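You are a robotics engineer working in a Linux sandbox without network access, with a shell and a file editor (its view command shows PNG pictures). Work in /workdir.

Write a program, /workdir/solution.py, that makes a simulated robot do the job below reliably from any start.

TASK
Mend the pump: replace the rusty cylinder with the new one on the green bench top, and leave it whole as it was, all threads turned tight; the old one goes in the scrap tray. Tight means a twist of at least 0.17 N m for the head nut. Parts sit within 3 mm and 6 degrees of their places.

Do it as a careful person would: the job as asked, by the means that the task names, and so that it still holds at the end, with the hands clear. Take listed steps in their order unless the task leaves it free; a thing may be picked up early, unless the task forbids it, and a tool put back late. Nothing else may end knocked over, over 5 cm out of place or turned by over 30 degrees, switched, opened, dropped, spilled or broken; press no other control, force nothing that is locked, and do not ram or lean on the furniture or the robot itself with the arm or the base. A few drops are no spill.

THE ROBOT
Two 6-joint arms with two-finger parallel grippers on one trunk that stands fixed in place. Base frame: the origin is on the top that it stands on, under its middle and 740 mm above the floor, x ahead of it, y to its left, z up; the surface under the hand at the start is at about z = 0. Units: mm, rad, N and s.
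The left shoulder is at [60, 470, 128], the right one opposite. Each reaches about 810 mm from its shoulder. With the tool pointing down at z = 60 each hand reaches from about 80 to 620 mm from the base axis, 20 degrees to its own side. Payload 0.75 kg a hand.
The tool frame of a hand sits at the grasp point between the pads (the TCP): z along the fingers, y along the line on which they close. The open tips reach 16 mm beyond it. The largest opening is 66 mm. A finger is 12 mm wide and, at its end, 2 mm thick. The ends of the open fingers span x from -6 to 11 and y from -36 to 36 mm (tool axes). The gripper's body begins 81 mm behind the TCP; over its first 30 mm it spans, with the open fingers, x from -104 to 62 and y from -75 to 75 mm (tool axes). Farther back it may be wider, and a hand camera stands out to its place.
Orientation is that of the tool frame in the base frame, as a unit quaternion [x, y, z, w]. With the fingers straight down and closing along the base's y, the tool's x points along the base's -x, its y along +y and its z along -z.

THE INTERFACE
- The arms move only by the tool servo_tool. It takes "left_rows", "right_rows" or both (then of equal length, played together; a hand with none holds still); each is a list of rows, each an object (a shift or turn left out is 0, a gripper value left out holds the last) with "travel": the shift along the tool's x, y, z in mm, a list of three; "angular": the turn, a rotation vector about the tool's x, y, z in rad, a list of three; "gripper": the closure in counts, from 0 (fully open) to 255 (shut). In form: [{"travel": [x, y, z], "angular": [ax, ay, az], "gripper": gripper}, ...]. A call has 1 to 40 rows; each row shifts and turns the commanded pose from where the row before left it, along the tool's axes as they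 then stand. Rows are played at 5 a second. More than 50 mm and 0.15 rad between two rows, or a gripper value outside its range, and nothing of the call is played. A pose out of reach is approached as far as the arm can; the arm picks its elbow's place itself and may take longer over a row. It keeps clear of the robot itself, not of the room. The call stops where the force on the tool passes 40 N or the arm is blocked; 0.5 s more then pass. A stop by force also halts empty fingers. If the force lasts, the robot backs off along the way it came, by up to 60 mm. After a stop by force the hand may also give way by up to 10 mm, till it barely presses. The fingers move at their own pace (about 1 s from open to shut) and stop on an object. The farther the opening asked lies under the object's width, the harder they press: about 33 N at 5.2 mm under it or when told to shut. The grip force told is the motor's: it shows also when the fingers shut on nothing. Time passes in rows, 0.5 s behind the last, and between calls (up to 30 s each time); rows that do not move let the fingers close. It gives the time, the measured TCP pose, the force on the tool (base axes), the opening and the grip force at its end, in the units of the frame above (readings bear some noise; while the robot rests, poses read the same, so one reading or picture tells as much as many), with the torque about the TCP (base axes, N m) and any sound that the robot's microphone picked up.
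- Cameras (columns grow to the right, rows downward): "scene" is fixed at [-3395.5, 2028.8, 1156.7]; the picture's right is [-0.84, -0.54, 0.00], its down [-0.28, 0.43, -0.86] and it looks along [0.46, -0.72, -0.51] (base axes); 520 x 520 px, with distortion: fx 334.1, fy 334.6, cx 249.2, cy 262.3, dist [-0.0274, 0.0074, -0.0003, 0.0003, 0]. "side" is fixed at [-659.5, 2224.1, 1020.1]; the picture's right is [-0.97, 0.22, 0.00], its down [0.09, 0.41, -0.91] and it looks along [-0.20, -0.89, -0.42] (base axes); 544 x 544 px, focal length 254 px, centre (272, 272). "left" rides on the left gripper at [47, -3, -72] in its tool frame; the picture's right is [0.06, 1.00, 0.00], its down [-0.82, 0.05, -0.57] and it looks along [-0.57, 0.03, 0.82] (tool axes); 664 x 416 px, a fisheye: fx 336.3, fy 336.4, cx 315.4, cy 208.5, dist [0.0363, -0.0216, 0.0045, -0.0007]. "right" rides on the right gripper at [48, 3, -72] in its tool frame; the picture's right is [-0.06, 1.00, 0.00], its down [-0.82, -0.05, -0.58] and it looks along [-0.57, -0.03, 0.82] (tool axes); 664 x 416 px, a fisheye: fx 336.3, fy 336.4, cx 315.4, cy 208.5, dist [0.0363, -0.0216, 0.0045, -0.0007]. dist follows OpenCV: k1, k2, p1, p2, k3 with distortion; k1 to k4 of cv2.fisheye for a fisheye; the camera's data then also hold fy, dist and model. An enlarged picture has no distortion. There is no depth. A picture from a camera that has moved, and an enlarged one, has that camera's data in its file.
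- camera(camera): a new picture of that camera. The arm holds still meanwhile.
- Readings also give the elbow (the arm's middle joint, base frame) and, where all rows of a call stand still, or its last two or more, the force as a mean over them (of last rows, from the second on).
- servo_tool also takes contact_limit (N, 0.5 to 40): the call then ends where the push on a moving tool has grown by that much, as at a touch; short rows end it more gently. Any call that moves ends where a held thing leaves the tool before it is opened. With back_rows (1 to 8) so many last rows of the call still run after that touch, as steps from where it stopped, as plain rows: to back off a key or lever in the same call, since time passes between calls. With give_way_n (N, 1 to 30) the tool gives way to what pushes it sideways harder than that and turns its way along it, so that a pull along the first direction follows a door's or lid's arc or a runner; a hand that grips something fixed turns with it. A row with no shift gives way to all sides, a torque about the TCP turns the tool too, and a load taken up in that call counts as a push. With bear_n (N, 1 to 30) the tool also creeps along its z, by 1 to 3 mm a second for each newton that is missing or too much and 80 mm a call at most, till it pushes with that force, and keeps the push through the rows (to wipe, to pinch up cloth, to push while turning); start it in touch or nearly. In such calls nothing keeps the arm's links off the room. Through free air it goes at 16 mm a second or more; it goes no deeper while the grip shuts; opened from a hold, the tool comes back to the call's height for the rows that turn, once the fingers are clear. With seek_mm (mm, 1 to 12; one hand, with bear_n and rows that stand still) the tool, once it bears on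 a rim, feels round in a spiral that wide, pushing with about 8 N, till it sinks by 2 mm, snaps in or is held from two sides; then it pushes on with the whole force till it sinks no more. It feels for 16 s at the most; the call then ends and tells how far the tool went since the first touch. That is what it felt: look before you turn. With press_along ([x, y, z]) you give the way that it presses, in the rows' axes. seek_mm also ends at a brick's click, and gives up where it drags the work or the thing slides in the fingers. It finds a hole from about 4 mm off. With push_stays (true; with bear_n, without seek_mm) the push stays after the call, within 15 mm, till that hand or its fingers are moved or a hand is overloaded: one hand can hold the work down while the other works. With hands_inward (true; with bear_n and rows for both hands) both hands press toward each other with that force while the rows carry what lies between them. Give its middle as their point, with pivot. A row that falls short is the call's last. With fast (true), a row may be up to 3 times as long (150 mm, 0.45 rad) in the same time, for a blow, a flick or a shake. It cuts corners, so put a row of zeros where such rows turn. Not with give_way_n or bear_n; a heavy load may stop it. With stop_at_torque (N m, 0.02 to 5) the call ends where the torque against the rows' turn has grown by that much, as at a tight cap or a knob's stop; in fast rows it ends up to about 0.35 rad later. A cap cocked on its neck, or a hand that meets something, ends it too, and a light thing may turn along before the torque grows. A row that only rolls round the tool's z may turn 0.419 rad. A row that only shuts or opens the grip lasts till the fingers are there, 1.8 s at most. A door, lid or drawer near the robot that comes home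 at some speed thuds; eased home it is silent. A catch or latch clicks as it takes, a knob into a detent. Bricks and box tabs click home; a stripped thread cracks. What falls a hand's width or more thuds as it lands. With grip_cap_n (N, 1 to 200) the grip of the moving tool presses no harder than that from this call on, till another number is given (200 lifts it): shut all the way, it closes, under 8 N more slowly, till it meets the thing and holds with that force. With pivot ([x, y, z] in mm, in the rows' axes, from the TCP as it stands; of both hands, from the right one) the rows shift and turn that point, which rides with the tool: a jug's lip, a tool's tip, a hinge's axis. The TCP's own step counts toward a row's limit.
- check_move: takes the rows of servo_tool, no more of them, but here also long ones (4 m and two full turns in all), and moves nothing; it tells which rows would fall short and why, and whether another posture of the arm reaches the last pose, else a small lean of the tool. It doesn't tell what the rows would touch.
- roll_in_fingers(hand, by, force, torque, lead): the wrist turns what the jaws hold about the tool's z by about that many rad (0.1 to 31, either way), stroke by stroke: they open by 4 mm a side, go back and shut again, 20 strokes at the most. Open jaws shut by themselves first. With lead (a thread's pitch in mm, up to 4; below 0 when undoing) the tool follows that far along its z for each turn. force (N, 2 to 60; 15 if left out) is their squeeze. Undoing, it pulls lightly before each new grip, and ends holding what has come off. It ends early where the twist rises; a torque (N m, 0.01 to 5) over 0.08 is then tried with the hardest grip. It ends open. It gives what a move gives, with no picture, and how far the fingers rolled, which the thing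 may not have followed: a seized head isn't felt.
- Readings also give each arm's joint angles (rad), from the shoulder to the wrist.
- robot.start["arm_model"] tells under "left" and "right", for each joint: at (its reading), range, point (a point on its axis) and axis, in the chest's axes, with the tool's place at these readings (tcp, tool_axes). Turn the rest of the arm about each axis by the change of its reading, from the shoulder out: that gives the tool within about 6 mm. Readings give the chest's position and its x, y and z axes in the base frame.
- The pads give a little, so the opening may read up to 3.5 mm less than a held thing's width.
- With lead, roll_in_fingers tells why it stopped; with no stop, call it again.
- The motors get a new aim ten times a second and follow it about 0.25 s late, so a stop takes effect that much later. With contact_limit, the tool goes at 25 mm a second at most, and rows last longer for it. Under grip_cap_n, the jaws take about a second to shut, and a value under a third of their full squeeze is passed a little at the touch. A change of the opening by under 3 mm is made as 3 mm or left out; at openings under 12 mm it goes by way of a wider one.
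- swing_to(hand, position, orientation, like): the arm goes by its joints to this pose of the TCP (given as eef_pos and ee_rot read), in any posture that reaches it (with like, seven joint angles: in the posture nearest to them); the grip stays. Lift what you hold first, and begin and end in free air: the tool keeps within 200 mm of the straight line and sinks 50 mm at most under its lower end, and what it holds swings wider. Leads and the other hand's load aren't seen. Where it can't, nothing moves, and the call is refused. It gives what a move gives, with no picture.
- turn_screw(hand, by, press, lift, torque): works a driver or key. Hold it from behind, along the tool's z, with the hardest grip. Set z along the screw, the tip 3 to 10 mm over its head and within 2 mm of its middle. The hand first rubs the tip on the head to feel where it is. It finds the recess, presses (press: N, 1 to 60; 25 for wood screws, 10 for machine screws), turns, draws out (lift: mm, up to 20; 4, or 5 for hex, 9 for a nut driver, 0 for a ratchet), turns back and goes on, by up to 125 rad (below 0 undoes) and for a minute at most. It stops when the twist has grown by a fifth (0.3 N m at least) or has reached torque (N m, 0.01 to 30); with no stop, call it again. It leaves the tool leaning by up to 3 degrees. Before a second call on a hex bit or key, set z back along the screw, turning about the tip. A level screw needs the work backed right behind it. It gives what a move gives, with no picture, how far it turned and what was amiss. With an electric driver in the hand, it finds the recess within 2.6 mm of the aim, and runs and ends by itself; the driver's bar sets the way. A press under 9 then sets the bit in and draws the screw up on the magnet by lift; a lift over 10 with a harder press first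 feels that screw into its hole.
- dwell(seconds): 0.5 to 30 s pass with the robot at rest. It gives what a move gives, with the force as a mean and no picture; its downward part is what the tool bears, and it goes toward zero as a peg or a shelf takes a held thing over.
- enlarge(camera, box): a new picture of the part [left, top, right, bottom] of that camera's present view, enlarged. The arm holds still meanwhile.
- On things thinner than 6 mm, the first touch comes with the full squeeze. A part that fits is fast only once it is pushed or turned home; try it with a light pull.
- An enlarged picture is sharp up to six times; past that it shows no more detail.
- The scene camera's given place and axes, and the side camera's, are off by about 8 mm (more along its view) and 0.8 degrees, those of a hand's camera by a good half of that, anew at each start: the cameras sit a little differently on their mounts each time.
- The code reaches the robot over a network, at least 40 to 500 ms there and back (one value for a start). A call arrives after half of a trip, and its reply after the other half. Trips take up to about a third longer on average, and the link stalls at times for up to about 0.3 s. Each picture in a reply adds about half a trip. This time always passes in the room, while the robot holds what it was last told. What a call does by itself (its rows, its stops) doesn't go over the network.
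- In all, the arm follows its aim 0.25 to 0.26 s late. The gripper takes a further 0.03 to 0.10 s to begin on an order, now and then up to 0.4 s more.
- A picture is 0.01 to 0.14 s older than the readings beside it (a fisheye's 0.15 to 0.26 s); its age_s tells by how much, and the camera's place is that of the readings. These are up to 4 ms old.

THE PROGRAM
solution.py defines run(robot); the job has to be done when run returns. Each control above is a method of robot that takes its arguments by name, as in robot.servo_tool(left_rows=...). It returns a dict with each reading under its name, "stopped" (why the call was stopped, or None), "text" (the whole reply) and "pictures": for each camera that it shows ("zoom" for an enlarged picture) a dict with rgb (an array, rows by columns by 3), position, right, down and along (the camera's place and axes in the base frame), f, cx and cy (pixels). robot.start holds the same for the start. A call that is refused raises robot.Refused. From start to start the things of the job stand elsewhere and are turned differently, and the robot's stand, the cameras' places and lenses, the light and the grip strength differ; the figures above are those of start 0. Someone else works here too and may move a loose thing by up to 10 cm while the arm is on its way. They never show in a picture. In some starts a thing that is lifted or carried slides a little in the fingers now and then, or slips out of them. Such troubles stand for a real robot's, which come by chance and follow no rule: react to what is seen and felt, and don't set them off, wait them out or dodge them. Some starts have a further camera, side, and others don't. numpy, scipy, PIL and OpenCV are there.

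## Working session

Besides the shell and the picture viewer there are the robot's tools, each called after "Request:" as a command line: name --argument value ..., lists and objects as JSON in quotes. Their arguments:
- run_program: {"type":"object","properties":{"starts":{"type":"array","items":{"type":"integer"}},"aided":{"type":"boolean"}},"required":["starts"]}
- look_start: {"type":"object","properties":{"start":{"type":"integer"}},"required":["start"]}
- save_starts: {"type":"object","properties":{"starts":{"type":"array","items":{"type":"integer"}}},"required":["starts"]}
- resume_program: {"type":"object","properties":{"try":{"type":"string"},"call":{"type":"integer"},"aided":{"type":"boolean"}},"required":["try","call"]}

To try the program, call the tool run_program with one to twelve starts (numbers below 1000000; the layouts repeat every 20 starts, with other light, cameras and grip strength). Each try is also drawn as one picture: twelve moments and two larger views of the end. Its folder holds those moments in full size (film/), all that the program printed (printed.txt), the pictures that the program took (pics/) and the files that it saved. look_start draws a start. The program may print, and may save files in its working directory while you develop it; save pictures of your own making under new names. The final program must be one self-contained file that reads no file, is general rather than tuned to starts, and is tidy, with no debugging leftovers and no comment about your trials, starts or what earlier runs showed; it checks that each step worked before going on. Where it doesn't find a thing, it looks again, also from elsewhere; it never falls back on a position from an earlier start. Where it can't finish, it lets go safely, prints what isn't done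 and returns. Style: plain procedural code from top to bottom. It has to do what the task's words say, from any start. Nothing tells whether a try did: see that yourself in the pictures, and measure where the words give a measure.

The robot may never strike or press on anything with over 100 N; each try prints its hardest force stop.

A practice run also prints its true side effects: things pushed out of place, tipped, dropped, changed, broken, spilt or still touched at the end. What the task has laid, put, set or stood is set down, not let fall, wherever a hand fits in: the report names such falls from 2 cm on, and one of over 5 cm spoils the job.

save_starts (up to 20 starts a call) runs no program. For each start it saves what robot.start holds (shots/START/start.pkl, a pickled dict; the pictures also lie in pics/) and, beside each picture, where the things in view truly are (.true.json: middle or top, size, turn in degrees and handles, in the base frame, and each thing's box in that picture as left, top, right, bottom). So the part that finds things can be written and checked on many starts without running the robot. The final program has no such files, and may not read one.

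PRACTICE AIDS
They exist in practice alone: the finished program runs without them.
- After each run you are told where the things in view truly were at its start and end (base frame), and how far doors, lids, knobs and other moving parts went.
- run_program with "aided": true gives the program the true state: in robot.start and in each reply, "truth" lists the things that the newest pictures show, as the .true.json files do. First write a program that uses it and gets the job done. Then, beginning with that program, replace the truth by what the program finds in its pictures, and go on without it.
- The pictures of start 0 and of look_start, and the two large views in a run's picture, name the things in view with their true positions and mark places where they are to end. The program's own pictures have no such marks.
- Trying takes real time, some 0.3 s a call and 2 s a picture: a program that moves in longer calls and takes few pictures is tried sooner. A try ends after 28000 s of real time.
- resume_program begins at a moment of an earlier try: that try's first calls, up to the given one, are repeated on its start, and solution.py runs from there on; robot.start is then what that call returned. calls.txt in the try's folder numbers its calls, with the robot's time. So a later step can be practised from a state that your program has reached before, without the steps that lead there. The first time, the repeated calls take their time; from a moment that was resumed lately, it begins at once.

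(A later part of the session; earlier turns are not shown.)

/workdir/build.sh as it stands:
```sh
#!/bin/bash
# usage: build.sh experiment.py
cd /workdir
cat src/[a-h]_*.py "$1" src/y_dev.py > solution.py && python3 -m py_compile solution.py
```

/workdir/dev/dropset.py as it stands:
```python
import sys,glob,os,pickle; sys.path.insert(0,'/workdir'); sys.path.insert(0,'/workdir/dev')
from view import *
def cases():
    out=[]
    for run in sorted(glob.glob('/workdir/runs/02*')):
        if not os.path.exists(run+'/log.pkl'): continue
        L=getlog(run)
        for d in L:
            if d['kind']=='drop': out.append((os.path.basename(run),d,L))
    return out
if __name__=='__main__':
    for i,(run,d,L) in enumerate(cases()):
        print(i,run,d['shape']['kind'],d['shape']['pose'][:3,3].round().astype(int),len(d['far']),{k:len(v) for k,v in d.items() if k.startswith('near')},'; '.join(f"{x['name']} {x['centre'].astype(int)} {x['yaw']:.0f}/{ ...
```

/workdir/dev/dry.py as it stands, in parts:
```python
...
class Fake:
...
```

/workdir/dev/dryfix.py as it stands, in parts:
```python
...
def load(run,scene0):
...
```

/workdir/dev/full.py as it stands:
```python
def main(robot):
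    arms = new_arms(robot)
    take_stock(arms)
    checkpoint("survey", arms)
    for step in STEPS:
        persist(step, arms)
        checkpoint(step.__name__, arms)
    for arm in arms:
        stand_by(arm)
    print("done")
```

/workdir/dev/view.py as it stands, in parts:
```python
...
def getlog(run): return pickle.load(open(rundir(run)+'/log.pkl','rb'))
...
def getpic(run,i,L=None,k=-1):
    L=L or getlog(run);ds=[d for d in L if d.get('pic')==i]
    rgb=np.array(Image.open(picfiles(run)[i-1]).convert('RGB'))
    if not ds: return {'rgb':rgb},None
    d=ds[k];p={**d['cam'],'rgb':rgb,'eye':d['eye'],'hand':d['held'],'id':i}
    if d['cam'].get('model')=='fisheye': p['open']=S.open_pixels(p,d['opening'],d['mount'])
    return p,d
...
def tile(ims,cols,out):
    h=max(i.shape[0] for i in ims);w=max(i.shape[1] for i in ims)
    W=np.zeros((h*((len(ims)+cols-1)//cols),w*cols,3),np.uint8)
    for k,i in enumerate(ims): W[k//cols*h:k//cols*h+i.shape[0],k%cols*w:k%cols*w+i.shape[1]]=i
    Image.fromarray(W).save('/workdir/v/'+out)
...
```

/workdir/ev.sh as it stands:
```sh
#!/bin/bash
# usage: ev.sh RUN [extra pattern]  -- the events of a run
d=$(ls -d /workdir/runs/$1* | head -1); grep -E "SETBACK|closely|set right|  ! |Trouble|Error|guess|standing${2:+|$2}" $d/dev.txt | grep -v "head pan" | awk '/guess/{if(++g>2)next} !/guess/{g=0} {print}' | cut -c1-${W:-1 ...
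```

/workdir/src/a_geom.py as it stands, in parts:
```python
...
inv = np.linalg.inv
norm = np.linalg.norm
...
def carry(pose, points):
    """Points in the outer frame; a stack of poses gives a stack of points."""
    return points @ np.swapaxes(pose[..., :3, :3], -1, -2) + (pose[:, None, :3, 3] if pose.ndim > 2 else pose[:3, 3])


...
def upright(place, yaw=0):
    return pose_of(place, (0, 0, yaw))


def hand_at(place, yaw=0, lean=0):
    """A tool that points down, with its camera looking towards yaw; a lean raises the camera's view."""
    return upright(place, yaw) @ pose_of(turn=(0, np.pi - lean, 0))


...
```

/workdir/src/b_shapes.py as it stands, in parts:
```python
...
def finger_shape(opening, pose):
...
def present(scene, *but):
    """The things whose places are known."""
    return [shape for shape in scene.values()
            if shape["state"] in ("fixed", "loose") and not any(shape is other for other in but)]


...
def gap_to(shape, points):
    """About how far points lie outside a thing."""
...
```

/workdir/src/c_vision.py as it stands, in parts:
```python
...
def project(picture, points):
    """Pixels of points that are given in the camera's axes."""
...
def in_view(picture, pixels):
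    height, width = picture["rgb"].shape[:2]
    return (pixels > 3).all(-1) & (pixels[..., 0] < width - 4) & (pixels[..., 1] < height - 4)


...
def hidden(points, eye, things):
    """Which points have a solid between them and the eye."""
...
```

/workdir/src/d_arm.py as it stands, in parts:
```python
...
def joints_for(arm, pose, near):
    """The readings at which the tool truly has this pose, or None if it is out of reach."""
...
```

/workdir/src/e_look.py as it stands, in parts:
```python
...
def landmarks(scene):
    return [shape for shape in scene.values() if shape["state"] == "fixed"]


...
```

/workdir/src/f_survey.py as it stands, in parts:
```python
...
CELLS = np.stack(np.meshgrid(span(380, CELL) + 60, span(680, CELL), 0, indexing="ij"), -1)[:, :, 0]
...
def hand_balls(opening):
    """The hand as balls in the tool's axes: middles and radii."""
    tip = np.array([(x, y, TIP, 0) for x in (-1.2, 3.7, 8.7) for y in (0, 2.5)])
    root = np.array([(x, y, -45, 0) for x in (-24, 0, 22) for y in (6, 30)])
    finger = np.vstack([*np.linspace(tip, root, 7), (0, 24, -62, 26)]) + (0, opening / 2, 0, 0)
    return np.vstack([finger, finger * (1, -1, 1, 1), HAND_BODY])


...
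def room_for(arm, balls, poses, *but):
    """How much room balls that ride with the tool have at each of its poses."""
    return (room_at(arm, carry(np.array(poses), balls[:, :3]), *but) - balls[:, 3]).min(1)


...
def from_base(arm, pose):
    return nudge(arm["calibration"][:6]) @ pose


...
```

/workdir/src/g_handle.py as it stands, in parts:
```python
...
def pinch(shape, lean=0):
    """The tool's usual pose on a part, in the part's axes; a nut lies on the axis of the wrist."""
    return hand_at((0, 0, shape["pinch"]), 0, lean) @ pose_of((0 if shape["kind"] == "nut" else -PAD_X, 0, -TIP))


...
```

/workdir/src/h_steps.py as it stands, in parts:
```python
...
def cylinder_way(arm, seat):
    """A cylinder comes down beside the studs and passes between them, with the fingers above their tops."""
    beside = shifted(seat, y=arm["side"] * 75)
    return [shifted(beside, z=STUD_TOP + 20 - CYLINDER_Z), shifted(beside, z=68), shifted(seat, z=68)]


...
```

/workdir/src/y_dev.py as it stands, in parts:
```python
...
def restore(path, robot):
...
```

```bash
cd /workdir && cat src/h_steps.py
```

```text
# ---------------------------------------------------------------- nuts

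STROKE = 3.8
SNUG, TIGHT = 0.08, 0.24


def rolls(angle):
    """Rows that turn the wrist alone, anticlockwise seen from above."""
    count = int(abs(angle) / 0.41) + 1
    return [{"angular": [0, 0, -angle / count]}] * count


def turn_wrist(arm, rows, **options):
    """Play rows that only roll and grip."""
    arm["aim"] = arm["aim"] - np.eye(6)[5] * sum(row["angular"][2] for row in rows if "angular" in row)
    send(arm, rows, **options)


def rolls_to(arm, yaw):
    return rolls(yaw - heading(arm, tool_pose(arm)))


def first_yaw(arm):
    """Where an undoing stroke begins; the strokes keep the hand's bracket away from the trunk."""
    return -STROKE / 2 - 0.37 * arm["side"]


def on_stud(arm, nut, height):
    """A nut's pose so high over its seat, turned so that the camera sees the pump."""
    return upright(nut["seat"][:3, 3] + (0, 0, height), -arm["side"] * np.pi / 2)


def centre_on(arm, nut):
    """Set the open fingers round a nut on its stud."""
    target = nut["pose"] @ pinch(nut)
    turn_wrist(arm, rolls_to(arm, heading(arm, target)))
    move(arm, target, pace=5)
    look(arm)
    truth(LAST[0], nut)  # DEV
    settle(arm, target)


def unscrew(arm, nut):
    """Turn a nut off its stud, and end holding it above."""
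    nut["pose"], nut["state"] = upright(nut["pose"][:3, 3], first_yaw(arm)), "fixed"
    close_in(arm, nut, pinch(nut), nut["width"])
    nut["state"], loose = "loose", counts(nut["width"] + 10)
    for strokes in (11, 3, 3):
        for _ in range(strokes):
            turn_wrist(arm, [{"gripper": 255}, *rolls(STROKE), {}, {"gripper": loose}, *rolls(-STROKE)])
        nut["pose"] = on_stud(arm, nut, THREAD)
        centre_on(arm, nut)
        grab(arm, nut, pinch(nut), nut["width"])
        held = tool_pose(arm)
        move(arm, shifted(held, z=5), pace=2, free=False)
        say("  pull", mm(gap(held, tool_pose(arm))), slack(arm))  # DEV
        if tool_pose(arm)[2, 3] > held[2, 3] + 2.5:
            nut["screwed"] = False
            lift_off(arm)
            return
        let_go(arm)
        move(arm, on_stud(arm, nut, THREAD / 2) @ pinch(nut), pace=5)
        turn_wrist(arm, rolls_to(arm, first_yaw(arm)))
    raise Setback("a nut does not come off")


def start_nut(arm, nut):
    """Set the held nut on its stud and run it down to about a turn above its seat."""
    bring_over(arm, on_stud(arm, nut, STUD_TOP - NUT_Z), 20)
    put_on(arm, on_stud(arm, nut, THREAD), STUD_TOP, 1)
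    let_go(arm)
    nut["screwed"], nut["twists"], loose = True, [], counts(nut["width"] + 10)
    for stroke in range(10):
        if stroke % 3 == 0:
            nut["pose"] = on_stud(arm, nut, THREAD - PITCH * (stroke + 0.5) * STROKE / (2 * np.pi))
            centre_on(arm, nut)
        if stroke < 9:
            turn_wrist(arm, [*rolls_to(arm, first_yaw(arm) + STROKE), {"gripper": 255}])
            turn_wrist(arm, [*rolls(-STROKE), {}, {"gripper": loose}], stop_at_torque=0.2)


def twist(arm):
    """The torque with which the work resists a clockwise turn of the wrist."""
    name, reply = arm["name"], arm["reply"]
    return -Rotation.from_quat(reply[name + "_ee_rot"]).as_matrix()[:, 2] @ reply[name + "_ft_torque"]


def tighten(arm, nut, goal):
    """Turn a nut on in small steps until the twist is so much over that of free running, and look that it is down."""
    twists, rise, snug = nut["twists"], 0, bool(nut["twists"])
    for _ in range(5):
        turn_wrist(arm, rolls_to(arm, first_yaw(arm) + STROKE))
        set_fingers(arm, 0)
        while rise < goal and heading(arm, tool_pose(arm)) > first_yaw(arm):
            turn_wrist(arm, rolls(-0.1 if snug or rise > 0.07 else -0.3))
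            twists.append(twist(arm))
            rise = np.mean(twists[-2:]) - min(np.median(twists[:9]), 0.1)
        say("tighten", np.round(twists, 2), arm["opening"])  # DEV
        set_fingers(arm, nut["width"] + 16)
        if rise >= goal:
            draw_back(arm, 45)
            nut["pose"] = on_stud(arm, nut, 0)
            if spot([look(arm)], arm["scene"], nut) and seated(nut):
                return
            break
    nut["pose"] = on_stud(arm, nut, 0)
    raise Setback("a nut does not draw down")


# ---------------------------------------------------------------- the steps

PIPE_LEAN = 0.25


def fetch(arm, shape):
    """Pick a part up by its usual hold."""
    make_ready(arm, shape)
    if shape.get("screwed"):
        unscrew(arm, shape)
    else:
        pick_up(arm, shape, pinch(shape))


def on_pump(shape):
    return shape["state"] != "riding" and carry(shape["pose"], shape["corners"])[:, 2].max() > CYLINDER_Z + 5


def put_aside(arm, shape):
    if shape.get("screwed"):
        shape["pose"] = on_stud(arm, shape, 0)
    make_ready(arm, shape)
    if on_pump(shape):
        place = first_deliverable(arm, shape, pinch(shape), free_places(arm, shape, pinch(shape)))
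        if place is None:
            raise Trouble(f"there is no free place for the {shape['kind']}")
        fetch(arm, shape)
        bring_over(arm, place)
        set_down(arm, place)


def pipe_rests(side, lying):
    """The poses of the pipe with its bar across the nuts of a head."""
    return [shifted(turn @ lying, *((0, side * HEAD_Y, NUT_Z + NUT_H + 5) - (turn @ lying)[:3, 3])) for turn in TWOFOLD]


def park_pipe(near, far):
    """Pull the pipe out of both ports, or take it from where it has fallen, and hang it on the good head's nuts."""
    pipe, side = far["scene"]["pipe"], far["side"]
    rest = pipe_rests(side, np.eye(4))[0]
    for _ in range(4):
        miss = np.abs(pipe["pose"][:3, 3] - rest[:3, 3])
        if not pipe["tumbled"] and (miss < (20, 10, 4)).all() and abs(pipe["pose"][1, 0]) < 0.3:
            return
        if seated(pipe):
            pipe["pose"] = upright(pipe["pose"][:3, 3], -side * np.pi / 2)
            pick_up(far, pipe, pinch(pipe, PIPE_LEAN))
            move(far, shifted(tool_pose(far), y=side * 50, z=10))
            bring_over(far, rest, 12)
            set_down(far, rest)
        elif not set_right((far, near), pipe, np.eye(3)[2], lambda arm, hold, lying: pipe_rests(side, lying)):
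            rearrange(far, pipe)
    raise Setback("the pipe does not come to hang")


def strip_head(near, far):
    """Put the parts above the rusty cylinder on the bench."""
    scene, side = near["scene"], near["side"]
    for name in (("nut", side, -1), ("nut", side, 1), *((kind, side) for kind in ("cover", "gasket", "valve", "plate"))):
        if on_pump(scene[name]):
            put_aside(near, scene[name])


def scrap_cylinder(near, far):
    """Take the rusty cylinder off its piston and stand it in the tray."""
    old, tray = near["scene"]["cylinder", near["side"]], near["scene"]["tray"]
    if (np.abs(carry(inv(tray["pose"]), middle_of(old))) < (35, 25, 36)).all():
        return
    make_ready(near, old)
    poses = upright((*tray["pose"][:2, 3], 4)) @ ROUND
    rooms = room_for(near, hand_balls(66), poses @ pinch(old), old)
    order = np.argsort([abs(heading(near, pose)) - room for pose, room in zip(poses, rooms.clip(max=20))])
    place = first_deliverable(near, old, pinch(old), list(poses[order]))
    if place is None:
        raise Trouble("the tray is out of reach")
    fetch(near, old)
    bring_over(near, place, 90)
    confirm(near, tray)
    set_down(near, upright((*tray["pose"][:2, 3], 4), yaw_of(place)))


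def cylinder_way(arm, seat):
    """A cylinder comes down beside the studs and passes between them, with the fingers above their tops."""
    beside = shifted(seat, y=arm["side"] * 75)
    return [shifted(beside, z=STUD_TOP + 20 - CYLINDER_Z), shifted(beside, z=68), shifted(seat, z=68)]


def plan_cylinder(arms, new):
    """Choose the hand, its lean and its yaws with which the new cylinder gets from the bench onto the piston."""
    options = []
    for arm in () if new["tumbled"] else arms:
        for lean in (0, 0.2, 0.35, 0.5, 0.6):
            hold = pinch(new, lean)
            seat = upright(new["seat"][:3, 3], -arm["side"] * 0.6 * (lean > 0))
            way = [pose @ hold for pose in (*cylinder_way(arm, seat), seat)]
            if any(joints_for(arm, pose, arm["joints"]) is None for pose in way):
                continue
            poses = upright(new["pose"][:3, 3]) @ ROUND
            rooms = room_for(arm, hand_balls(66), poses @ hold, new)
            for index in np.argsort([5 * abs(heading(arm, pose) + arm["side"]) for pose in poses] - rooms.clip(max=35)):
                start = shifted(poses[index] @ hold, z=30)
                if rooms[index] > 0 and joints_for(arm, start, arm["joints"]) is not None and reachable(arm, [
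                        *approach(arm, {**new, "pose": poses[index]}, hold),
                        *route(arm, start, way[0], balls_with(new, inv(hold), 66), new), *way[1:]]):
                    options.append((min(rooms[index], 20) - 30 * lean + 5 * (arm is arms[0]), arm, hold, poses[index], seat))
                    say("  option", arm["name"], lean, round(rooms[index]), round(np.degrees(yaw_of(poses[index]))))  # DEV
                    break
    return max(options, key=lambda option: option[0])[1:] if options else None


def fit_cylinder(near, far):
    """Bring the new cylinder onto the piston."""
    new = near["scene"]["new"]
    if seated(new):
        return
    uncover(near, new)
    plan = plan_cylinder((near, far), new)
    if plan is None:
        rearrange(near, new)
        raise Setback("the new cylinder had to be stood elsewhere")
    arm, hold, new["pose"], seat = plan
    pick_up(arm, new, hold)
    first, *way = cylinder_way(arm, seat)
    bring_over(arm, first, 0)
    for pose in way:
        check_grip(arm)
        move(arm, with_load(arm, pose), pace=12)
    put_on(arm, seat, PISTON_TOP - 1)
    leave_seated(arm)
    move(arm, shifted(tool_pose(arm), y=arm["side"] * 50, z=60))


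def build_head(near, far):
    """Put the valve plate, the valve, the gasket and the cover back."""
    for kind, entry in (("plate", STUD_TOP - 1), ("valve", PLATE_Z + 4), ("gasket", STUD_TOP - 1), ("cover", STUD_TOP - 5)):
        shape = near["scene"][kind, near["side"]]
        if shape["state"] != "riding" and not seated(shape):
            fetch(near, shape)
            bring_over(near, upright((*shape["seat"][:2, 3], entry)), 20)
            put_on(near, shape["seat"], entry)
            leave_seated(near)
        if kind in ("cover", "gasket") and shape["state"] == "loose":
            shape["state"] = "fixed"


def fit_nuts(near, far):
    """Bring both nuts down on the cover before either is made tight."""
    for end, goal in ((-1, SNUG), (1, TIGHT), (-1, TIGHT)):
        nut = near["scene"]["nut", near["side"], end]
        reached = nut.get("reached", 0)
        if reached < goal:
            nut["reached"] = 0
            if reached:
                close_in(near, nut, pinch(nut), nut["width"])
            else:
                fetch(near, nut)
                start_nut(near, nut)
            tighten(near, nut, goal)
            nut["reached"] = goal


def watch_pipe(arm):
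    """Two pictures of the ports from either side of the pump."""
    side, pictures = arm["side"], []
    views = [hand_at((-90, side * 200, 300), -side * 1.15, 0.55), hand_at((110, side * 200, 300), -side * 2.1, 0.5)]
    for view in sorted(views, key=lambda view: norm(gap(tool_pose(arm), view)[:3])):
        if norm(gap(tool_pose(arm), view)[:3]) > 20:
            move(arm, *between(arm, tool_pose(arm), view), pace=45)
        pictures.append(look(arm))
    return pictures


def fit_pipe(near, far):
    """One hand brings the pipe over the ports while the other watches its legs."""
    scene, side = far["scene"], far["side"]
    pipe = scene["pipe"]
    ports = np.array([scene["gasket", end]["pose"][:2, 3] for end in (side, -side)])
    seat = upright((*ports.mean(0), PIPE_Z), np.arctan2(*(ports[1] - ports[0])[::-1]))
    if seated(pipe):
        return
    park_pipe(near, far)
    face(far, pipe, PIPE_LEAN)
    pick_up(far, pipe, pinch(pipe, PIPE_LEAN))
    high = shifted(seat, z=STUD_TOP + 22 + LEG - PIPE_Z)
    bring_over(far, shifted(high, y=side * 50), 0)
    move(far, with_load(far, high))
    put_on(far, seat, PORT_TOP + LEG, 12, lambda: watch_pipe(near))
    let_go(far)
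    draw_back(far)
    pipe["pose"] = seat
    if not (spot(watch_pipe(near), scene, pipe) and seated(pipe)):
        lose(pipe)
        raise Setback("the pipe does not sit right")


# ---------------------------------------------------------------- the job

def withdraw(arm):
    """Take a hand out of whatever it was at."""
    tool = tool_pose(arm)
    if tool[2, 3] < 280 and min(room_for(arm, balls_of(arm), [tool]), headroom(balls_of(arm), tool)) < 20:
        if arm["load"]:
            lift_off(arm)
        else:
            set_fingers(arm, min(arm["opening"] + 14, 66))
            follow(arm, joint_path(arm, [backed(tool, 50)], 12) or [arm["joints"]] * 2)
    stand_by(arm)


def lay_down(arm, far):
    """Put down what a hand holds, as level as it can be without a new grip."""
    load, hold = arm["load"], inv(arm["grip"])
    check_grip(arm)
    if load["kind"] == "pipe" and not load["tumbled"]:
        places = pipe_rests(far["side"], np.eye(4))
    else:
        places = free_places(arm, load, hold, hand_at((0, 0, 0)) @ arm["grip"] if load["tumbled"] else np.eye(4))
    place = first_deliverable(arm, load, hold, places)
    if place is None:
        raise Trouble(f"there is no free place for the {load['kind']}")
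    bring_over(arm, place)
    set_down(arm, place)


def find_again(arms, shape):
    """Search for a lost thing; a gasket or a valve may be hidden by the part that fell with it."""
    scene, point = arms[0]["scene"], middle_of(shape)
    mate = scene.get(({"gasket": "cover", "valve": "plate"}.get(shape["kind"]), arms[0]["side"]))
    if shape["kind"] == "gasket" and seated(mate):
        shape.update(pose=mate["pose"], state="loose", tumbled=False)
    elif not hunt(arms, shape, point):
        covered = mate and (shape["kind"] == "gasket" or mate["tumbled"])
        if covered:
            point = middle_of(mate)
            rearrange(arms[0], mate)
        if not (covered and hunt(arms, shape, point)):
            hunt_everywhere(arms, shape)
    if mate and norm(middle_of(shape) - middle_of(shape, mate["pose"])) < 2 and not (shape["tumbled"] or mate["tumbled"]):
        stack(*((shape, mate) if shape["kind"] == "gasket" else (mate, shape)))
    if shape["kind"] == "nut":
        shape["screwed"] = on_pump(shape) and norm((shape["pose"] - shape["seat"])[:2, 3]) < 3


def recover(arms):
    """Get both hands clear, find what is lost and put down what is held."""
    for arm in arms:
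        withdraw(arm)
    for shape in sorted(arms[0]["scene"].values(), key=lambda shape: shape["kind"] in ("gasket", "valve")):
        if shape["state"] == "lost":
            find_again(arms, shape)
    for arm in sorted(arms, key=lambda arm: arm["load"] is not None):
        if arm["load"]:
            lay_down(arm, arms[1])
        stand_by(arm)


def persist(step, arms):
    """Do a step, and after each setback take it up again from how things then are."""
    for attempt in range(10):
        try:
            if attempt:
                recover(arms)
            return step(*arms)
        except Setback as setback:
            print(f"Setback: {setback}.")
            say("SETBACK", step.__name__, setback)  # DEV
            checkpoint(f"call{DEV['calls']}", arms)  # DEV
    raise Trouble("there were too many setbacks")


def take_stock(arms):
    """Find the pump, its rusty head, the tray and the new cylinder; put first the arm on the rusty head's side."""
    scene, views = arms[0]["scene"], []
    for arm in arms:
        stand_by(arm)
    for arm in arms:
        views.append(survey(arm))
        map_bench(arm, views[-1], [scene["body"]])
    set_origin(arms[0])  # DEV
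    arms.sort(key=lambda arm: -rustiness(scene, views[0] + views[1], arm["side"]))
    old = scene["cylinder", arms[0]["side"]]
    old["warm"] = True
    for name, shape in (("tray", tray_shape(np.eye(4))), ("new", cylinder_shape(old["seat"]))):
        scene[name], shape["state"] = shape, "lost"
        if not any(see_standing(scene, pictures, shape) for pictures in (views[0] + views[1], *views)):
            hunt_everywhere(arms, shape)
        map_bench(arms[0], [], [shape])


def new_arms(robot):
    scene = whole_pump()
    bench = {"bare": np.zeros(CELLS.shape[:2], bool), "free": np.zeros(CELLS.shape[:2]), "wall": np.inf}
    arms = [new_arm(robot, name, scene, bench) for name in ("left", "right")]
    arms[0]["other"], arms[1]["other"] = arms[::-1]
    DEV["arms"] = arms  # DEV
    return arms


STEPS = (park_pipe, strip_head, scrap_cylinder, fit_cylinder, build_head, fit_nuts, fit_pipe)
```

```bash
cd /workdir && ls runs | tail -30; ls runs/033_start89*; W=170 ./ev.sh 033_start89 "option|CHECKPOINT" | tail -30; cat dev/dry.py dev/findtest.py dev/t45e.py
```

```text
022_start61
022_start74
022_start75
022_start76
022_start77
023_start62
023_start63
023_start64
023_start65
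023_start66
023_start67
024_start41
025_start42
025_start43
026_start44
026_start45
026_start46
026_start47
026_start48
026_start49
027_start45
028_start45
029_start46
030_start45
031_start46
032_start46
033_start50
033_start87
033_start88
033_start89
calls.txt
ck_call180.pkl
ck_call236.pkl
ck_call295.pkl
ck_call41.pkl
ck_park_pipe.pkl
ck_scrap_cylinder.pkl
ck_strip_head.pkl
ck_survey.pkl
dev.txt
film
film.png
log.pkl
pics
printed.txt
solution.py
[30 p14] CHECKPOINT survey
[41 p17]   ! servo_tool DEV DROP: the held thing left the tool []
[41 p17] SETBACK park_pipe the pipe slipped out of the fingers
[41 p17] CHECKPOINT call41
[56 p21]   guess pipe 4 0.69 0.47 [ -0.  -1. 224.] 0
[66 p24] closely pipe 3 0.65 0.44 [ -0.  -1. 224.] 0
[88 p29] CHECKPOINT park_pipe
[180 p44]   ! servo_tool DEV DROP: the held thing left the tool []
[180 p44] SETBACK strip_head the gasket slipped out of the fingers
[180 p44] CHECKPOINT call180
[193 p48]   guess cover 4 0.76 0.50 [ -1.  95. 174.] 1
[202 p51] closely cover 3 0.67 0.43 [ -1.  95. 173.] 0
[236 p58]   ! servo_tool DEV DROP: the held thing left the tool []
[236 p58] SETBACK strip_head the plate slipped out of the fingers
[236 p58] CHECKPOINT call236
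[249 p62]   guess plate 4 0.70 0.45 [ -0.  96. 155.] 1
[258 p65] closely plate 3 0.81 0.49 [ -0.  95. 155.] 0
[270 p69]   guess valve 4 0.65 0.45 [  0.  95. 161.] 3
[279 p72] closely valve 3 0.77 0.53 [  0.  95. 161.] 1
[295 p74]   ! servo_tool stopped in row 10 (left hand): the held thing left the tool; the commanded pose is now the measured one []
[295 p74] SETBACK strip_head the plate slipped out of the fingers
[295 p74] CHECKPOINT call295
[308 p78]   guess plate 4 0.63 0.41 [ -0.  95. 155.] 1
[317 p81] closely plate 3 0.85 0.53 [ -0.  95. 155.] 0
[329 p85]   guess valve 4 0.67 0.46 [  0.  95. 161.] 6
[338 p88] closely valve 3 0.81 0.57 [  0.  95. 161.] 1
[363 p93] CHECKPOINT strip_head
[386 p99] CHECKPOINT scrap_cylinder
    raise Trouble(f"the {shape['kind']} lies where no hand gets at it")
<run_path>.Trouble: the cylinder lies where no hand gets at it
"""kinematic dry run with a fake robot"""
import sys,pickle,time; sys.path.insert(0,'/workdir')
import numpy as np
import solution as S
class Fake:
    def check_move(self,**k):
        assert len(list(k.values())[0])<=40
        return {"text":"every row is in reach"}
ROWS=[0]
def send(arm,rows,**o):
    ROWS[0]+=len(rows)
    arm['joints']=arm['aim'].copy()
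    for r in rows:
        if 'gripper' in r: arm['opening']=66*(1-r['gripper']/255)
S.send=send
_grab=S.grab
def grab(arm,shape,hold,width):
    sf=S.set_fingers; S.set_fingers=lambda a,o: a.__setitem__('opening',width)
    _grab(arm,shape,hold,width); S.set_fingers=sf
S.grab=grab
S.look=lambda arm,wide=False:None
S.spot=lambda *a:True
def check_grip(arm,p=None): arm['load']['pose']=S.tool_pose(arm)@arm['grip']
S.check_grip=check_grip
S.truth=lambda *a:None
S.slack=lambda a:''
S.learn_friction=lambda *a:None
def press_to(arm,pose,beyond,pace=2.5):
    S.move(arm,S.with_load(arm,pose),pace=pace);return 0
S.press_to=press_to
def tighten(arm,nut,goal):
    S.draw_back(arm,45);nut['pose']=S.on_stud(arm,nut,0)
S.tighten=tighten
def load_old(run):
    scene0,known,arms,side=S.restore(f'/workdir/runs/{run}/ck_survey.pkl',Fake())
    scene=S.whole_pump();bench={'known':known}
    scene['tray']=S.tray_shape(scene0['tray']['pose']);scene['new']=S.cylinder_shape(scene['cylinder',1]['seat']);scene['new']['pose']=scene0['new']['pose']
    S.map_bench(bench,scene,[])
    for a,o in zip(arms,arms[::-1]): a.update(scene=scene,bench=bench,other=o)
    return arms
if __name__=='__main__':
    for run in sys.argv[1:]:
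        near,far=load_old(run);S.DEV['out'].clear();out=[]
        for step in (S.park_pipe,S.strip_head,S.scrap_cylinder,S.fit_cylinder,S.build_head,S.fit_nuts,S.fit_pipe):
            t=time.time();ROWS[0]=0
            try: step(near,far)
            except S.Trouble as e: out.append(f'{step.__name__} FAIL {e}');break
            out.append(f'{time.time()-t:.1f}s/{ROWS[0]}')
            if step is S.strip_head: out.append(str([near['scene'][k]['pose'][:2,3].round().astype(int).tolist() for k in (('nut',1,-1),('nut',1,1),('gasket',1),('plate',1))]))
        print(run,*out,[l[15:] for l in S.DEV['out'] if 'option' in l][:3])
from dropset import *
import time
MK={'nut':S.nut_shape,'gasket':S.gasket_shape,'cover':S.cover_shape,'plate':S.plate_shape,'valve':S.valve_shape,'cylinder':S.cylinder_shape,'pipe':S.pipe_shape,'tray':S.tray_shape}
KIND={'head nut':'nut','head gasket':'gasket','head cover':'cover','valve plate':'plate','outlet valve':'valve','cylinder':'cylinder','rusty cylinder':'cylinder','copper pipe':'pipe'}
def up(v): return {'sides':[],'barrels':[],'tumbled':False,**v}
def pics(run,ids,L):
    out=[]
    for n in ids:
        p,e=getpic(run,n,L);p['hand']=[up(h) for h in p['hand']];out.append(p)
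    return out,{k:up(v) for k,v in e['scene'].items()}
def items():
    out=[]
    for i,(run,d,L) in enumerate(cases()):
        for k,x in enumerate(d['truth']):
            if x['centre'][2]>-50: out.append((f'{i}.{k}',run,d,L,k,x))
    return out
def centre(shape,pose):
    c=shape['corners'];return S.carry(pose,(c.min(0)+c.max(0))/2)
if __name__=='__main__':
    for name,run,d,L,k,x in items():
        if sys.argv[1:] and name not in sys.argv[1:] and KIND[x['name']] not in sys.argv[1:]: continue
        shape=MK[KIND[x['name']]](d['shape']['seat']);P,scene=pics(run,d['far'],L);t=time.time()
        if x['name'].startswith('rusty'): shape['warm']=True
        poses=np.vstack([S.resting_poses(scene,shape,d['shape']['pose'][:3,3],220),S.seated_poses(shape)])
        fits=S.pick_out(P,scene,shape,poses)
        show=lambda fits:' | '.join(f"{S.norm(centre(shape,f['pose'])-x['centre']):.0f}mm {np.degrees(S.tilt_of(f['pose'])):.0f} {f['share']:.2f} {f['count']}" for f in fits)
        near=d.get(f'near{k}',d.get('near0'));txt=''
        if near:
            N,_=pics(run,near,L)
            txt='NEAR '+show(S.pick_out(N,scene,shape,np.vstack([S.resting_poses(scene,shape,x['centre'],8),*([S.jolted(np.tile(fits[0]['pose']@S.pose_of((0,0,shape['middle'])),(500,1,1)),2,.05)] if fits and S.norm(centre(shape,fits[0]['pose'])-x['centre'])<20 else [])]))[:2])
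        print(name,shape['kind'],x['tilt'],f'{time.time()-t:.0f}s',show(fits[:2]),txt,flush=True)
from PIL import Image
from findtest import *
import dry,collections
L=getlog('030_start45');arms=S.restore('/workdir/runs/026_start45/ck_call171.pkl',dry.Fake());sc=arms[0]['scene'];a,b=arms
d=[d for d in L if 'scene' in d][-1]
for k in (('cover',1),('gasket',1)): sc[k].update(pose=d['scene'][k]['pose'],state='loose',tumbled=k[0]=='gasket')
c=sc['cover',1];S.confirm=lambda *a:None
fd=S.first_deliverable
def spy(arm,shape,hold,poses):
    why=collections.Counter()
    for pose in poses[:8]:
        start,end=S.backed(shape['pose']@hold,30),pose@hold
        if S.joints_for(arm,end,arm['zero']) is None: why['end']+=1;continue
        way=S.route(arm,start,S.shifted(end,z=35),S.balls_with(shape,S.inv(hold),66),shape)
        bad=[i for i,p in enumerate(way) if S.joints_for(arm,p,arm['zero']) is None]
        if bad: why[f'way h{way[0][2,3]:.0f} {"late" if bad[0]>len(way)/2 else "early"}']+=1;continue
        full=[*S.route(arm,S.tool_pose(arm),start,S.hand_balls(66)),*way,end,S.backed(end,70),end];n=len(full)-len(way)-3
        k=next((k for k in range(1,len(full)+1,1) if k in(n,n+len(way)//2,n+len(way)-1,n+len(way),len(full)-2,len(full)-1) and S.joint_path(arm,full[:k],45) is None),None)
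        if k: why[f'path h{way[1][2,3]:.0f} '+{n:'approach',n+len(way)//2:'half',n+len(way)-1:'across',n+len(way):'down',len(full)-2:'end',len(full)-1:'back'}[k]]+=1
        else: why['ok' if S.deliverable(arm,shape,hold,pose) else 'forearm']+=1
    r=None
    print(arm['name'],len(poses),round(np.degrees(S.tilt_of(poses[0]@hold))-180) if poses else '',dict(why));return r
S.first_deliverable=spy
t=time.time()
try: S.make_ready(a,c)
except S.Trouble as e: print(e)
print(time.time()-t,[l for l in S.DEV['out'] if 'set right' in l])

im=np.dstack([(a['bench']['free']>0)*120]*3).astype(np.uint8)
for v in S.present(sc): im[S.gap_to(v,S.CELLS+(0,0,4))<1]=(255,200,0)
Image.fromarray(cv2.resize(im[::-1,::-1],None,fx=3,fy=3,interpolation=0)).save('/workdir/v/a.png')
```

```bash
cd /workdir && ./build.sh dev/full.py && cd dev && export OMP_NUM_THREADS=1 && cat > t89.py <<'F'
from PIL import Image
from findtest import *
import dry,collections
arms=S.restore('/workdir/runs/033_start89/ck_scrap_cylinder.pkl',dry.Fake());sc=arms[0]['scene'];a,b=arms
new=sc['new'];print(new['pose'].round(1),new['state'],new['tumbled'],a['bench']['wall'],a['bench']['edge'],a['calibration'][:3])
for arm in arms:
  for lean in (0,0.2,0.35,0.5,0.6):
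    hold=S.pinch(new,lean)
    seat=S.upright(new["seat"][:3, 3], -arm["side"] * 0.6 * (lean > 0))
    way = [pose @ hold for pose in (*S.cylinder_way(arm, seat), seat)]
    ok=[S.joints_for(arm,p,arm['joints']) is not None for p in way]
    poses = S.upright(new["pose"][:3, 3]) @ S.ROUND
    rooms = S.room_for(arm, S.hand_balls(66), poses @ hold, new)
    print(arm['name'],lean,ok,rooms.round().astype(int))
im=np.dstack([(a['bench']['free']>0)*120]*3).astype(np.uint8)
for v in S.present(sc): im[S.gap_to(v,S.CELLS+(0,0,4))<1]=(255,200,0)
Image.fromarray(cv2.resize(im[::-1,::-1],None,fx=3,fy=3,interpolation=0)).save('/workdir/v/a.png')
F
python3 t89.py; grep -n "standing" ../runs/033_start89/dev.txt; tail -20 ../runs/033_start89/dev.txt | cut -c1-200
```

```text
[[   1.     0.     0.   -16.4]
 [   0.     1.     0.  -140.3]
 [   0.     0.     1.     0.2]
 [   0.     0.     0.     1. ]] loose False 320.0 -225.0 [-168.82  -29.27    1.35]
left 0 [True, True, True, True] [-40 -37 -36 -41 -41 -41 -41 -41 -41 -43 -43 -42 -37 -33 -32 -32 -29 -25 -26 -29 -35 -42 -42 -40]
left 0.2 [True, True, True, True] [-36 -31 -40 -40 -40 -40 -40 -40 -38 -41 -43 -42 -39 -34 -36 -34 -32 -32 -32 -37 -36 -40 -42 -43]
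left 0.35 [True, True, True, True] [-33 -26 -31 -38 -39 -39 -39 -39 -39 -39 -42 -42 -38 -39 -39 -39 -41 -44 -39 -39 -45 -40 -42 -43]
left 0.5 [True, True, True, True] [-33 -24 -20 -23 -24 -25 -26 -27 -31 -36 -42 -41 -38 -42 -42 -48 -48 -41 -41 -41 -42 -43 -41 -40]
left 0.6 [True, True, True, True] [-30 -24 -18 -13 -12 -15 -21 -26 -29 -35 -41 -40 -40 -41 -38 -44 -41 -41 -41 -41 -41 -41 -45 -38]
right 0 [False, True, False, False] [-40 -37 -36 -41 -41 -41 -41 -41 -41 -43 -43 -42 -37 -33 -32 -32 -29 -25 -26 -29 -35 -42 -42 -40]
right 0.2 [True, True, False, False] [-36 -31 -40 -40 -40 -40 -40 -40 -38 -41 -43 -42 -39 -34 -36 -34 -32 -32 -32 -37 -36 -40 -42 -43]
right 0.35 [True, True, False, True] [-33 -26 -31 -38 -39 -39 -39 -39 -39 -39 -42 -42 -38 -39 -39 -39 -41 -44 -39 -39 -45 -40 -42 -43]
right 0.5 [True, True, True, True] [-33 -24 -20 -23 -24 -25 -26 -27 -31 -36 -42 -41 -38 -42 -42 -48 -48 -41 -41 -41 -42 -43 -41 -40]
right 0.6 [True, True, True, True] [-30 -24 -18 -13 -12 -15 -21 -26 -29 -35 -41 -40 -40 -41 -38 -44 -41 -41 -41 -41 -41 -41 -45 -38]
4:[30 p14]   standing tray 0.78 988 [116. 250.  12.] 1
5:[30 p14]   standing cylinder 0.39 407 [ 145. -266.   31.] 40
6:[30 p14]   standing cylinder 0.36 443 [ 134. -137.   28.] 24
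7:[30 p14]   standing cylinder 0.32 360 [ 133. -135.   34.] 25
8:[30 p14]   standing cylinder 0.32 379 [ 140. -131.   30.] 14
9:[30 p14]   standing cylinder 0.27 368 [ 124. -187.   31.] 52
10:[30 p14]   standing cylinder 0.48 45 [-13. 139.  31.] 17
11:[30 p14]   standing cylinder 0.38 88 [ 31. 138.  27.] 24
12:[30 p14]   standing cylinder 0.36 195 [ 128. -132.   34.] 25
13:[30 p14]   standing cylinder 0.57 42 [ -16. -140.   27.] 6
[382 p98]    press [0.7 0.3 0.1] [-0.2 -0.1 -0. ] F [-0.7, 2.9, 7.0] slack [ 3  6  2 -2 -4  5] open 54.5
[386 p99]    locate left 0.00 0 [0. 0. 0.] [0. 0. 0.]
[386 p99]    spot left 0.83 90 cylinder [ 0.3  0.1 -0.1] [ 0. -0.  0.] at [116.5 251.2   4. ]
[386 p99] CHECKPOINT scrap_cylinder
[386 p99] Traceback (most recent call last):
  File "solution.py", line 2150, in run
    main(Spy(robot))
    ~~~~^^^^^^^^^^^^
  File "solution.py", line 2021, in main
    persist(step, arms)
    ~~~~~~~^^^^^^^^^^^^
  File "solution.py", line 1961, in persist
    return step(*arms)
  File "solution.py", line 1817, in fit_cylinder
    rearrange(near, new)
    ~~~~~~~~~^^^^^^^^^^^
  File "solution.py", line 1566, in rearrange
    raise Trouble(f"the {shape['kind']} lies where no hand gets at it")
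<run_path>.Trouble: the cylinder lies where no hand gets at it
```

View /workdir/v/a.png

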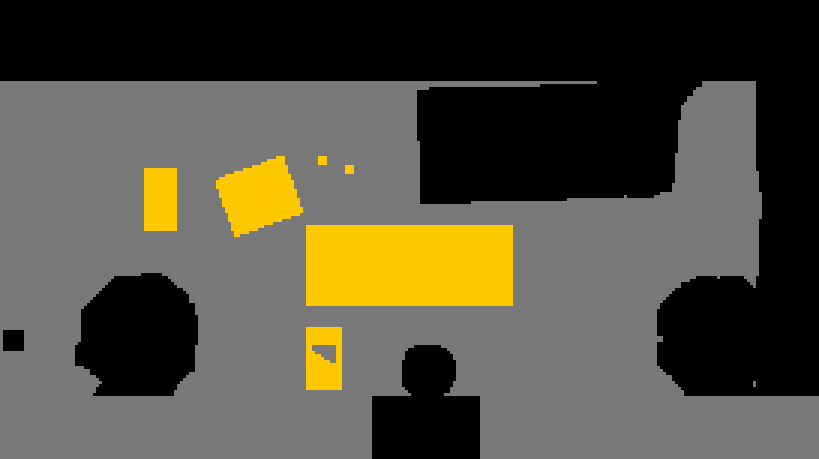

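```bash
cd /workdir && cat dev/view.py dev/dropset.py dev/standtest.py | head -120; grep -n "cylinder" runs/033_start89/printed.txt | head; python3 dev/view.py 033_start89 s89.png 3 0.6 raw 8 9 10 11 12 13 14
```

```text
"""usage: view.py run out cols scale spec...   spec = picid[:x0,y0,x1,y1][:raw]  (pictures shown rotated by 180)"""
import sys,glob,os,pickle; sys.path.insert(0,'/workdir')
import numpy as np,cv2
from PIL import Image
import solution as S
np.set_printoptions(suppress=True,precision=2,linewidth=200)
def rundir(run):
    return run if os.path.isdir(run) else sorted(glob.glob(f'/workdir/runs/{run}*'))[0]
def getlog(run): return pickle.load(open(rundir(run)+'/log.pkl','rb'))
def picfiles(run):
    fs=sorted(glob.glob(rundir(run)+'/pics/*.png'),key=lambda f:int(os.path.basename(f).split('_')[0]))
    n=[d for d in getlog(run) if d['kind']=='end']
    return fs[-n[0]['pics']:] if n else [f for f in fs if not os.path.basename(f).startswith('000')]
def getpic(run,i,L=None,k=-1):
    L=L or getlog(run);ds=[d for d in L if d.get('pic')==i]
    rgb=np.array(Image.open(picfiles(run)[i-1]).convert('RGB'))
    if not ds: return {'rgb':rgb},None
    d=ds[k];p={**d['cam'],'rgb':rgb,'eye':d['eye'],'hand':d['held'],'id':i}
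    if d['cam'].get('model')=='fisheye': p['open']=S.open_pixels(p,d['opening'],d['mount'])
    return p,d
def draw(p,d,scale=2,box=None,raw=False,pts=(),label=''):
    im=p['rgb'];H,W=im.shape[:2];x0,y0,x1,y1=box or (0,0,W,H)
    im=cv2.resize(im[y0:y1,x0:x1],None,fx=scale,fy=scale,interpolation=cv2.INTER_CUBIC)
    sets=list(pts)
    if d and not raw:
        scr=[*d['scene'].values(),*d['held']]
        for shapes,col in((list(d['scene'].values()),(0,255,0)),(d['held'],(0,200,255)),(d['extra'],(255,0,255))):
            if shapes: sets.append((S.visible_edges(p,shapes,scr if col!=(255,0,255) else scr+d['extra'])[:,:3],col))
        sets.append((S.visible_edges(p,d['held'][:1],[])[:,:3],(0,200,255)))
    for P,col in sets:
        if len(P)==0: continue
        for u,v in S.project(p,S.carry(S.inv(p['eye']),np.atleast_2d(P))):
            if abs(u)<3000 and abs(v)<3000: cv2.circle(im,(int(((u-x0+.5)*scale-.5)*16),int(((v-y0+.5)*scale-.5)*16)),14,col,-1,cv2.LINE_AA,4)
    im=np.ascontiguousarray(im[::-1,::-1])
    cv2.putText(im,label,(4,14),0,.45,(255,255,0))
    return im
def tile(ims,cols,out):
    h=max(i.shape[0] for i in ims);w=max(i.shape[1] for i in ims)
    W=np.zeros((h*((len(ims)+cols-1)//cols),w*cols,3),np.uint8)
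    for k,i in enumerate(ims): W[k//cols*h:k//cols*h+i.shape[0],k%cols*w:k%cols*w+i.shape[1]]=i
    Image.fromarray(W).save('/workdir/v/'+out)
if __name__=='__main__':
    run,out,cols,scale=sys.argv[1:5];L=getlog(run);ims=[];box0=None;raw0=False
    for spec in sys.argv[5:]:
        if spec.startswith('box='): box0=tuple(map(int,spec[4:].split(',')));continue
        if spec=='raw': raw0=True;continue
        a=spec.split(':');box=box0;raw=raw0 or 'raw' in a
        for q in a[1:]:
            if ',' in q: box=tuple(map(int,q.split(',')))
        ids=range(int(a[0].split('-')[0]),int(a[0].split('-')[-1])+1)
        for i in ids:
            p,d=getpic(run,i,L);ims.append(draw(p,d,float(scale),box,raw,label=f"p{i} {d['kind']+' '+d['text'][:12] if d else ''}"))
    tile(ims,int(cols),out)
import sys,glob,os,pickle; sys.path.insert(0,'/workdir'); sys.path.insert(0,'/workdir/dev')
from view import *
def cases():
    out=[]
    for run in sorted(glob.glob('/workdir/runs/02*')):
        if not os.path.exists(run+'/log.pkl'): continue
        L=getlog(run)
        for d in L:
            if d['kind']=='drop': out.append((os.path.basename(run),d,L))
    return out
if __name__=='__main__':
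    for i,(run,d,L) in enumerate(cases()):
        print(i,run,d['shape']['kind'],d['shape']['pose'][:3,3].round().astype(int),len(d['far']),{k:len(v) for k,v in d.items() if k.startswith('near')},'; '.join(f"{x['name']} {x['centre'].astype(int)} {x['yaw']:.0f}/{x['tilt']}" for x in d['truth']))
from findtest import *
import json
for run in sys.argv[1:]:
    L=getlog(run);ids=[d['pic'] for d in L if d['kind']=='locate'][:12];P,_=pics(run,ids,L);scene=S.whole_pump()
    tr={x['name']:x for d in L[:200] if d.get('truth') for x in (d['truth'] if isinstance(d['truth'],list) else d['truth']['things'])}
    st=pickle.Unpickler(open(rundir(run)+'/ck_survey.pkl','rb'));st.persistent_load=lambda i:None;org=st.load()[1]
    out=[]
    for name,shape in (('scrap tray',S.tray_shape(np.eye(4))),('cylinder',S.cylinder_shape(scene['cylinder',1]['seat']))):
        shape['state']='lost';S.DEV['out'].clear();t=time.time();S.see_standing(scene,P,shape)
        cs=[np.subtract(x['centre'],org) for d in L[:120] if d.get('truth') for x in d['truth'] if x['name']==name and x['centre'][2]<60]
        out.append(f"{time.time()-t:.0f}s {len(S.DEV['out'])} {S.DEV['out'][-1][19:]} {shape['state']} err {(shape['pose'][:2,3]-cs[0][:2]).round() if cs else None}")
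    print(run,*out,sep=' | ',flush=True)
5:EXC Trouble('the cylinder lies where no hand gets at it')
```

View /workdir/v/s89.png

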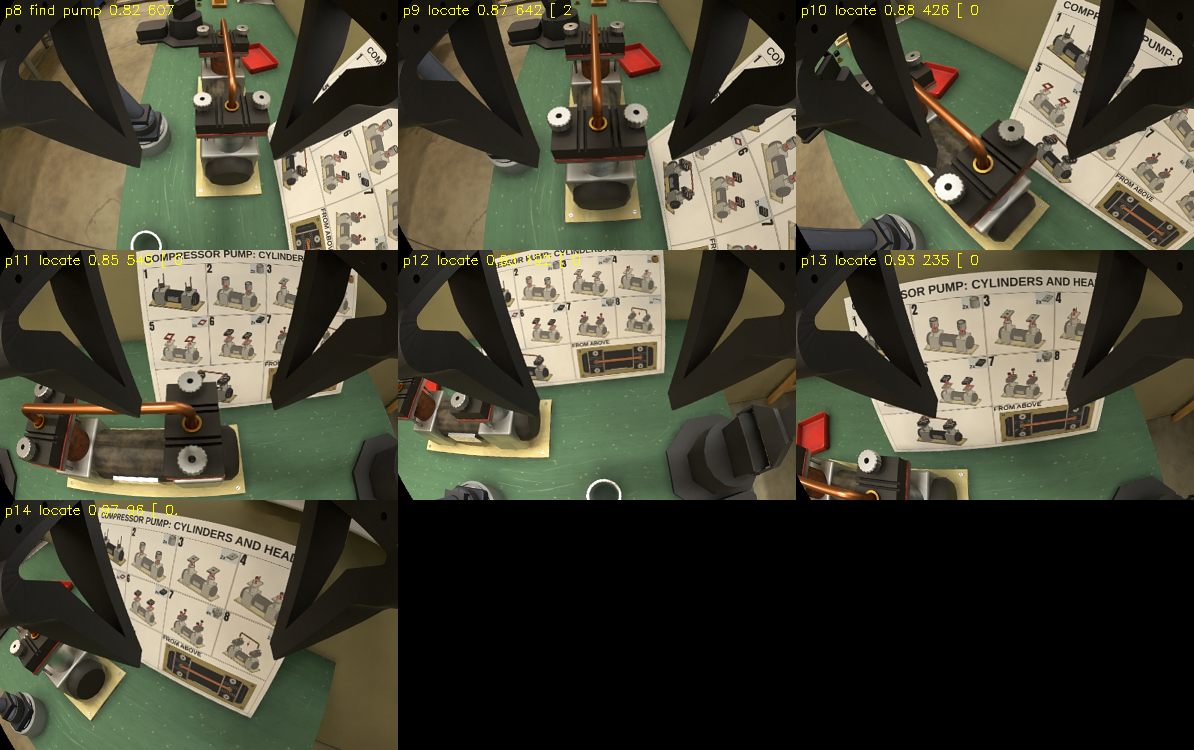

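```bash
cd /workdir && python3 - <<'F'
import json,glob
for s in range(20):
    T={}
    for f in glob.glob(f'shots/{s}/pics/*.true.json'):
        t=json.load(open(f))
        t=t['things'] if isinstance(t,dict) else t
        for x in t:
            c=x.get('centre') or x.get('middle')
            if c and x['name'] in('cylinder','scrap tray','copper pipe') and (x['name']!='cylinder' or c[2]<60): T[x['name']]=[round(v) for v in c[:2]]
    print(s,T)
F
cat > dev/cover.py <<'F'
from PIL import Image
from findtest import *
import dry
arms=S.restore('/workdir/runs/033_start89/ck_survey.pkl',dry.Fake());sc=arms[0]['scene']
L=getlog('033_start89');p0,d0=getpic('033_start89',9,L)
def cov(arm,views):
    tot=np.zeros(S.CELLS.shape[:2])
    for tool in views:
        ok=S.joints_for(arm,tool,arm['zero'])
        if ok is None: print('unreachable',tool[:3,3])
        p={**p0,'eye':tool@arm['mount']}
        good=np.ones(S.CELLS.shape[:2],bool)
        for dx,dy in ((27,0),(-27,0),(0,27),(0,-27)):
            P=(S.CELLS+(dx,dy,50)).reshape(-1,3)
            px=S.project(p,S.carry(S.inv(p['eye']),P))
            g=S.in_view(p,px)&~S.hidden(P,p['eye'][:3,3],[*S.landmarks(sc),S.finger_shape(66,tool)])&(S.norm(P-p['eye'][:3,3],axis=1)<560)
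            good&=g.reshape(good.shape)
        tot+=good
    return tot
def show(A,B):
    tot=0
    for arm in arms:
        s=arm['side']
        tot=tot+cov(arm,[S.hand_at((x,s*y,z),-s*yaw) for x,y,z,yaw in A]+[S.from_base(arm,S.hand_at((x,s*y,320),-s*yaw,lean)) for x,y,yaw,lean in B])
    im=np.array([(0,0,0),(200,0,0),(200,200,0),(0,160,0),(0,255,0)],np.uint8)[tot.clip(0,4).astype(int)]
    for v in S.present(sc): im[S.gap_to(v,S.CELLS+(0,0,4))<1]=(255,255,255)
    im[np.abs(S.CELLS[...,0]+175+90)<3]=(0,0,255);im[np.abs(S.CELLS[...,0]-320)<3]=(0,0,255)
    for s in (-1,1): im[np.abs(S.norm(S.CELLS[...,:2]-(60-175,s*470-30),axis=-1)-100)<3]=(0,0,255)
    return cv2.resize(im[::-1,::-1],None,fx=2,fy=2,interpolation=0)
A=((0, 170, 290, 1.57), (-10, 130, 290, 0.8), (-25, 110, 300, 0))
tile([show(A,((60,250,0,0),(220,200,0,0),(230,340,.6,0))),
 show(A,((60,230,0,-.35),(220,200,0,-.3),(230,340,.6,0))),
 show(A,((60,230,0,-.35),(220,200,0,-.3),(280,420,1.2,-.2),(230,340,.6,0))),
 show(A,((60,230,0,-.35),(220,200,0,-.3),(300,440,1.57,-.3),(230,340,.6,0)))],2,'a.png')
F
cd dev && OMP_NUM_THREADS=1 python3 cover.py
```

```text
0 {'cylinder': [357, 84], 'copper pipe': [175, -20], 'scrap tray': [317, 217]}
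1 {'cylinder': [179, -219], 'scrap tray': [213, 317]}
2 {'cylinder': [114, -326], 'copper pipe': [175, -70]}
3 {'cylinder': [186, -297], 'copper pipe': [125, -20]}
4 {'cylinder': [164, -298], 'copper pipe': [125, -20], 'scrap tray': [111, 282]}
5 {'cylinder': [91, -277], 'copper pipe': [125, 30], 'scrap tray': [273, 291]}
6 {'cylinder': [211, -227], 'copper pipe': [175, 30], 'scrap tray': [355, 140]}
7 {'cylinder': [120, -334], 'copper pipe': [125, -20], 'scrap tray': [178, 286]}
8 {'cylinder': [206, -213], 'copper pipe': [175, 30], 'scrap tray': [300, 250]}
9 {'cylinder': [30, -242], 'copper pipe': [175, 30], 'scrap tray': [291, 281]}
10 {'cylinder': [96, -288], 'copper pipe': [125, -20]}
11 {'cylinder': [153, -361], 'copper pipe': [125, -70]}
12 {'cylinder': [128, -305], 'copper pipe': [175, 30]}
13 {'cylinder': [54, -264], 'copper pipe': [175, -70]}
14 {'cylinder': [70, -255], 'copper pipe': [125, 30], 'scrap tray': [283, 216]}
15 {'cylinder': [119, -272], 'copper pipe': [125, -20]}
16 {'cylinder': [297, 107], 'copper pipe': [175, -70], 'scrap tray': [179, 213]}
17 {'cylinder': [296, 55], 'copper pipe': [175, 30], 'scrap tray': [244, 294]}
18 {'cylinder': [57, -299], 'copper pipe': [175, -70]}
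19 {'cylinder': [87, -299], 'copper pipe': [175, 30], 'scrap tray': [295, 299]}
```

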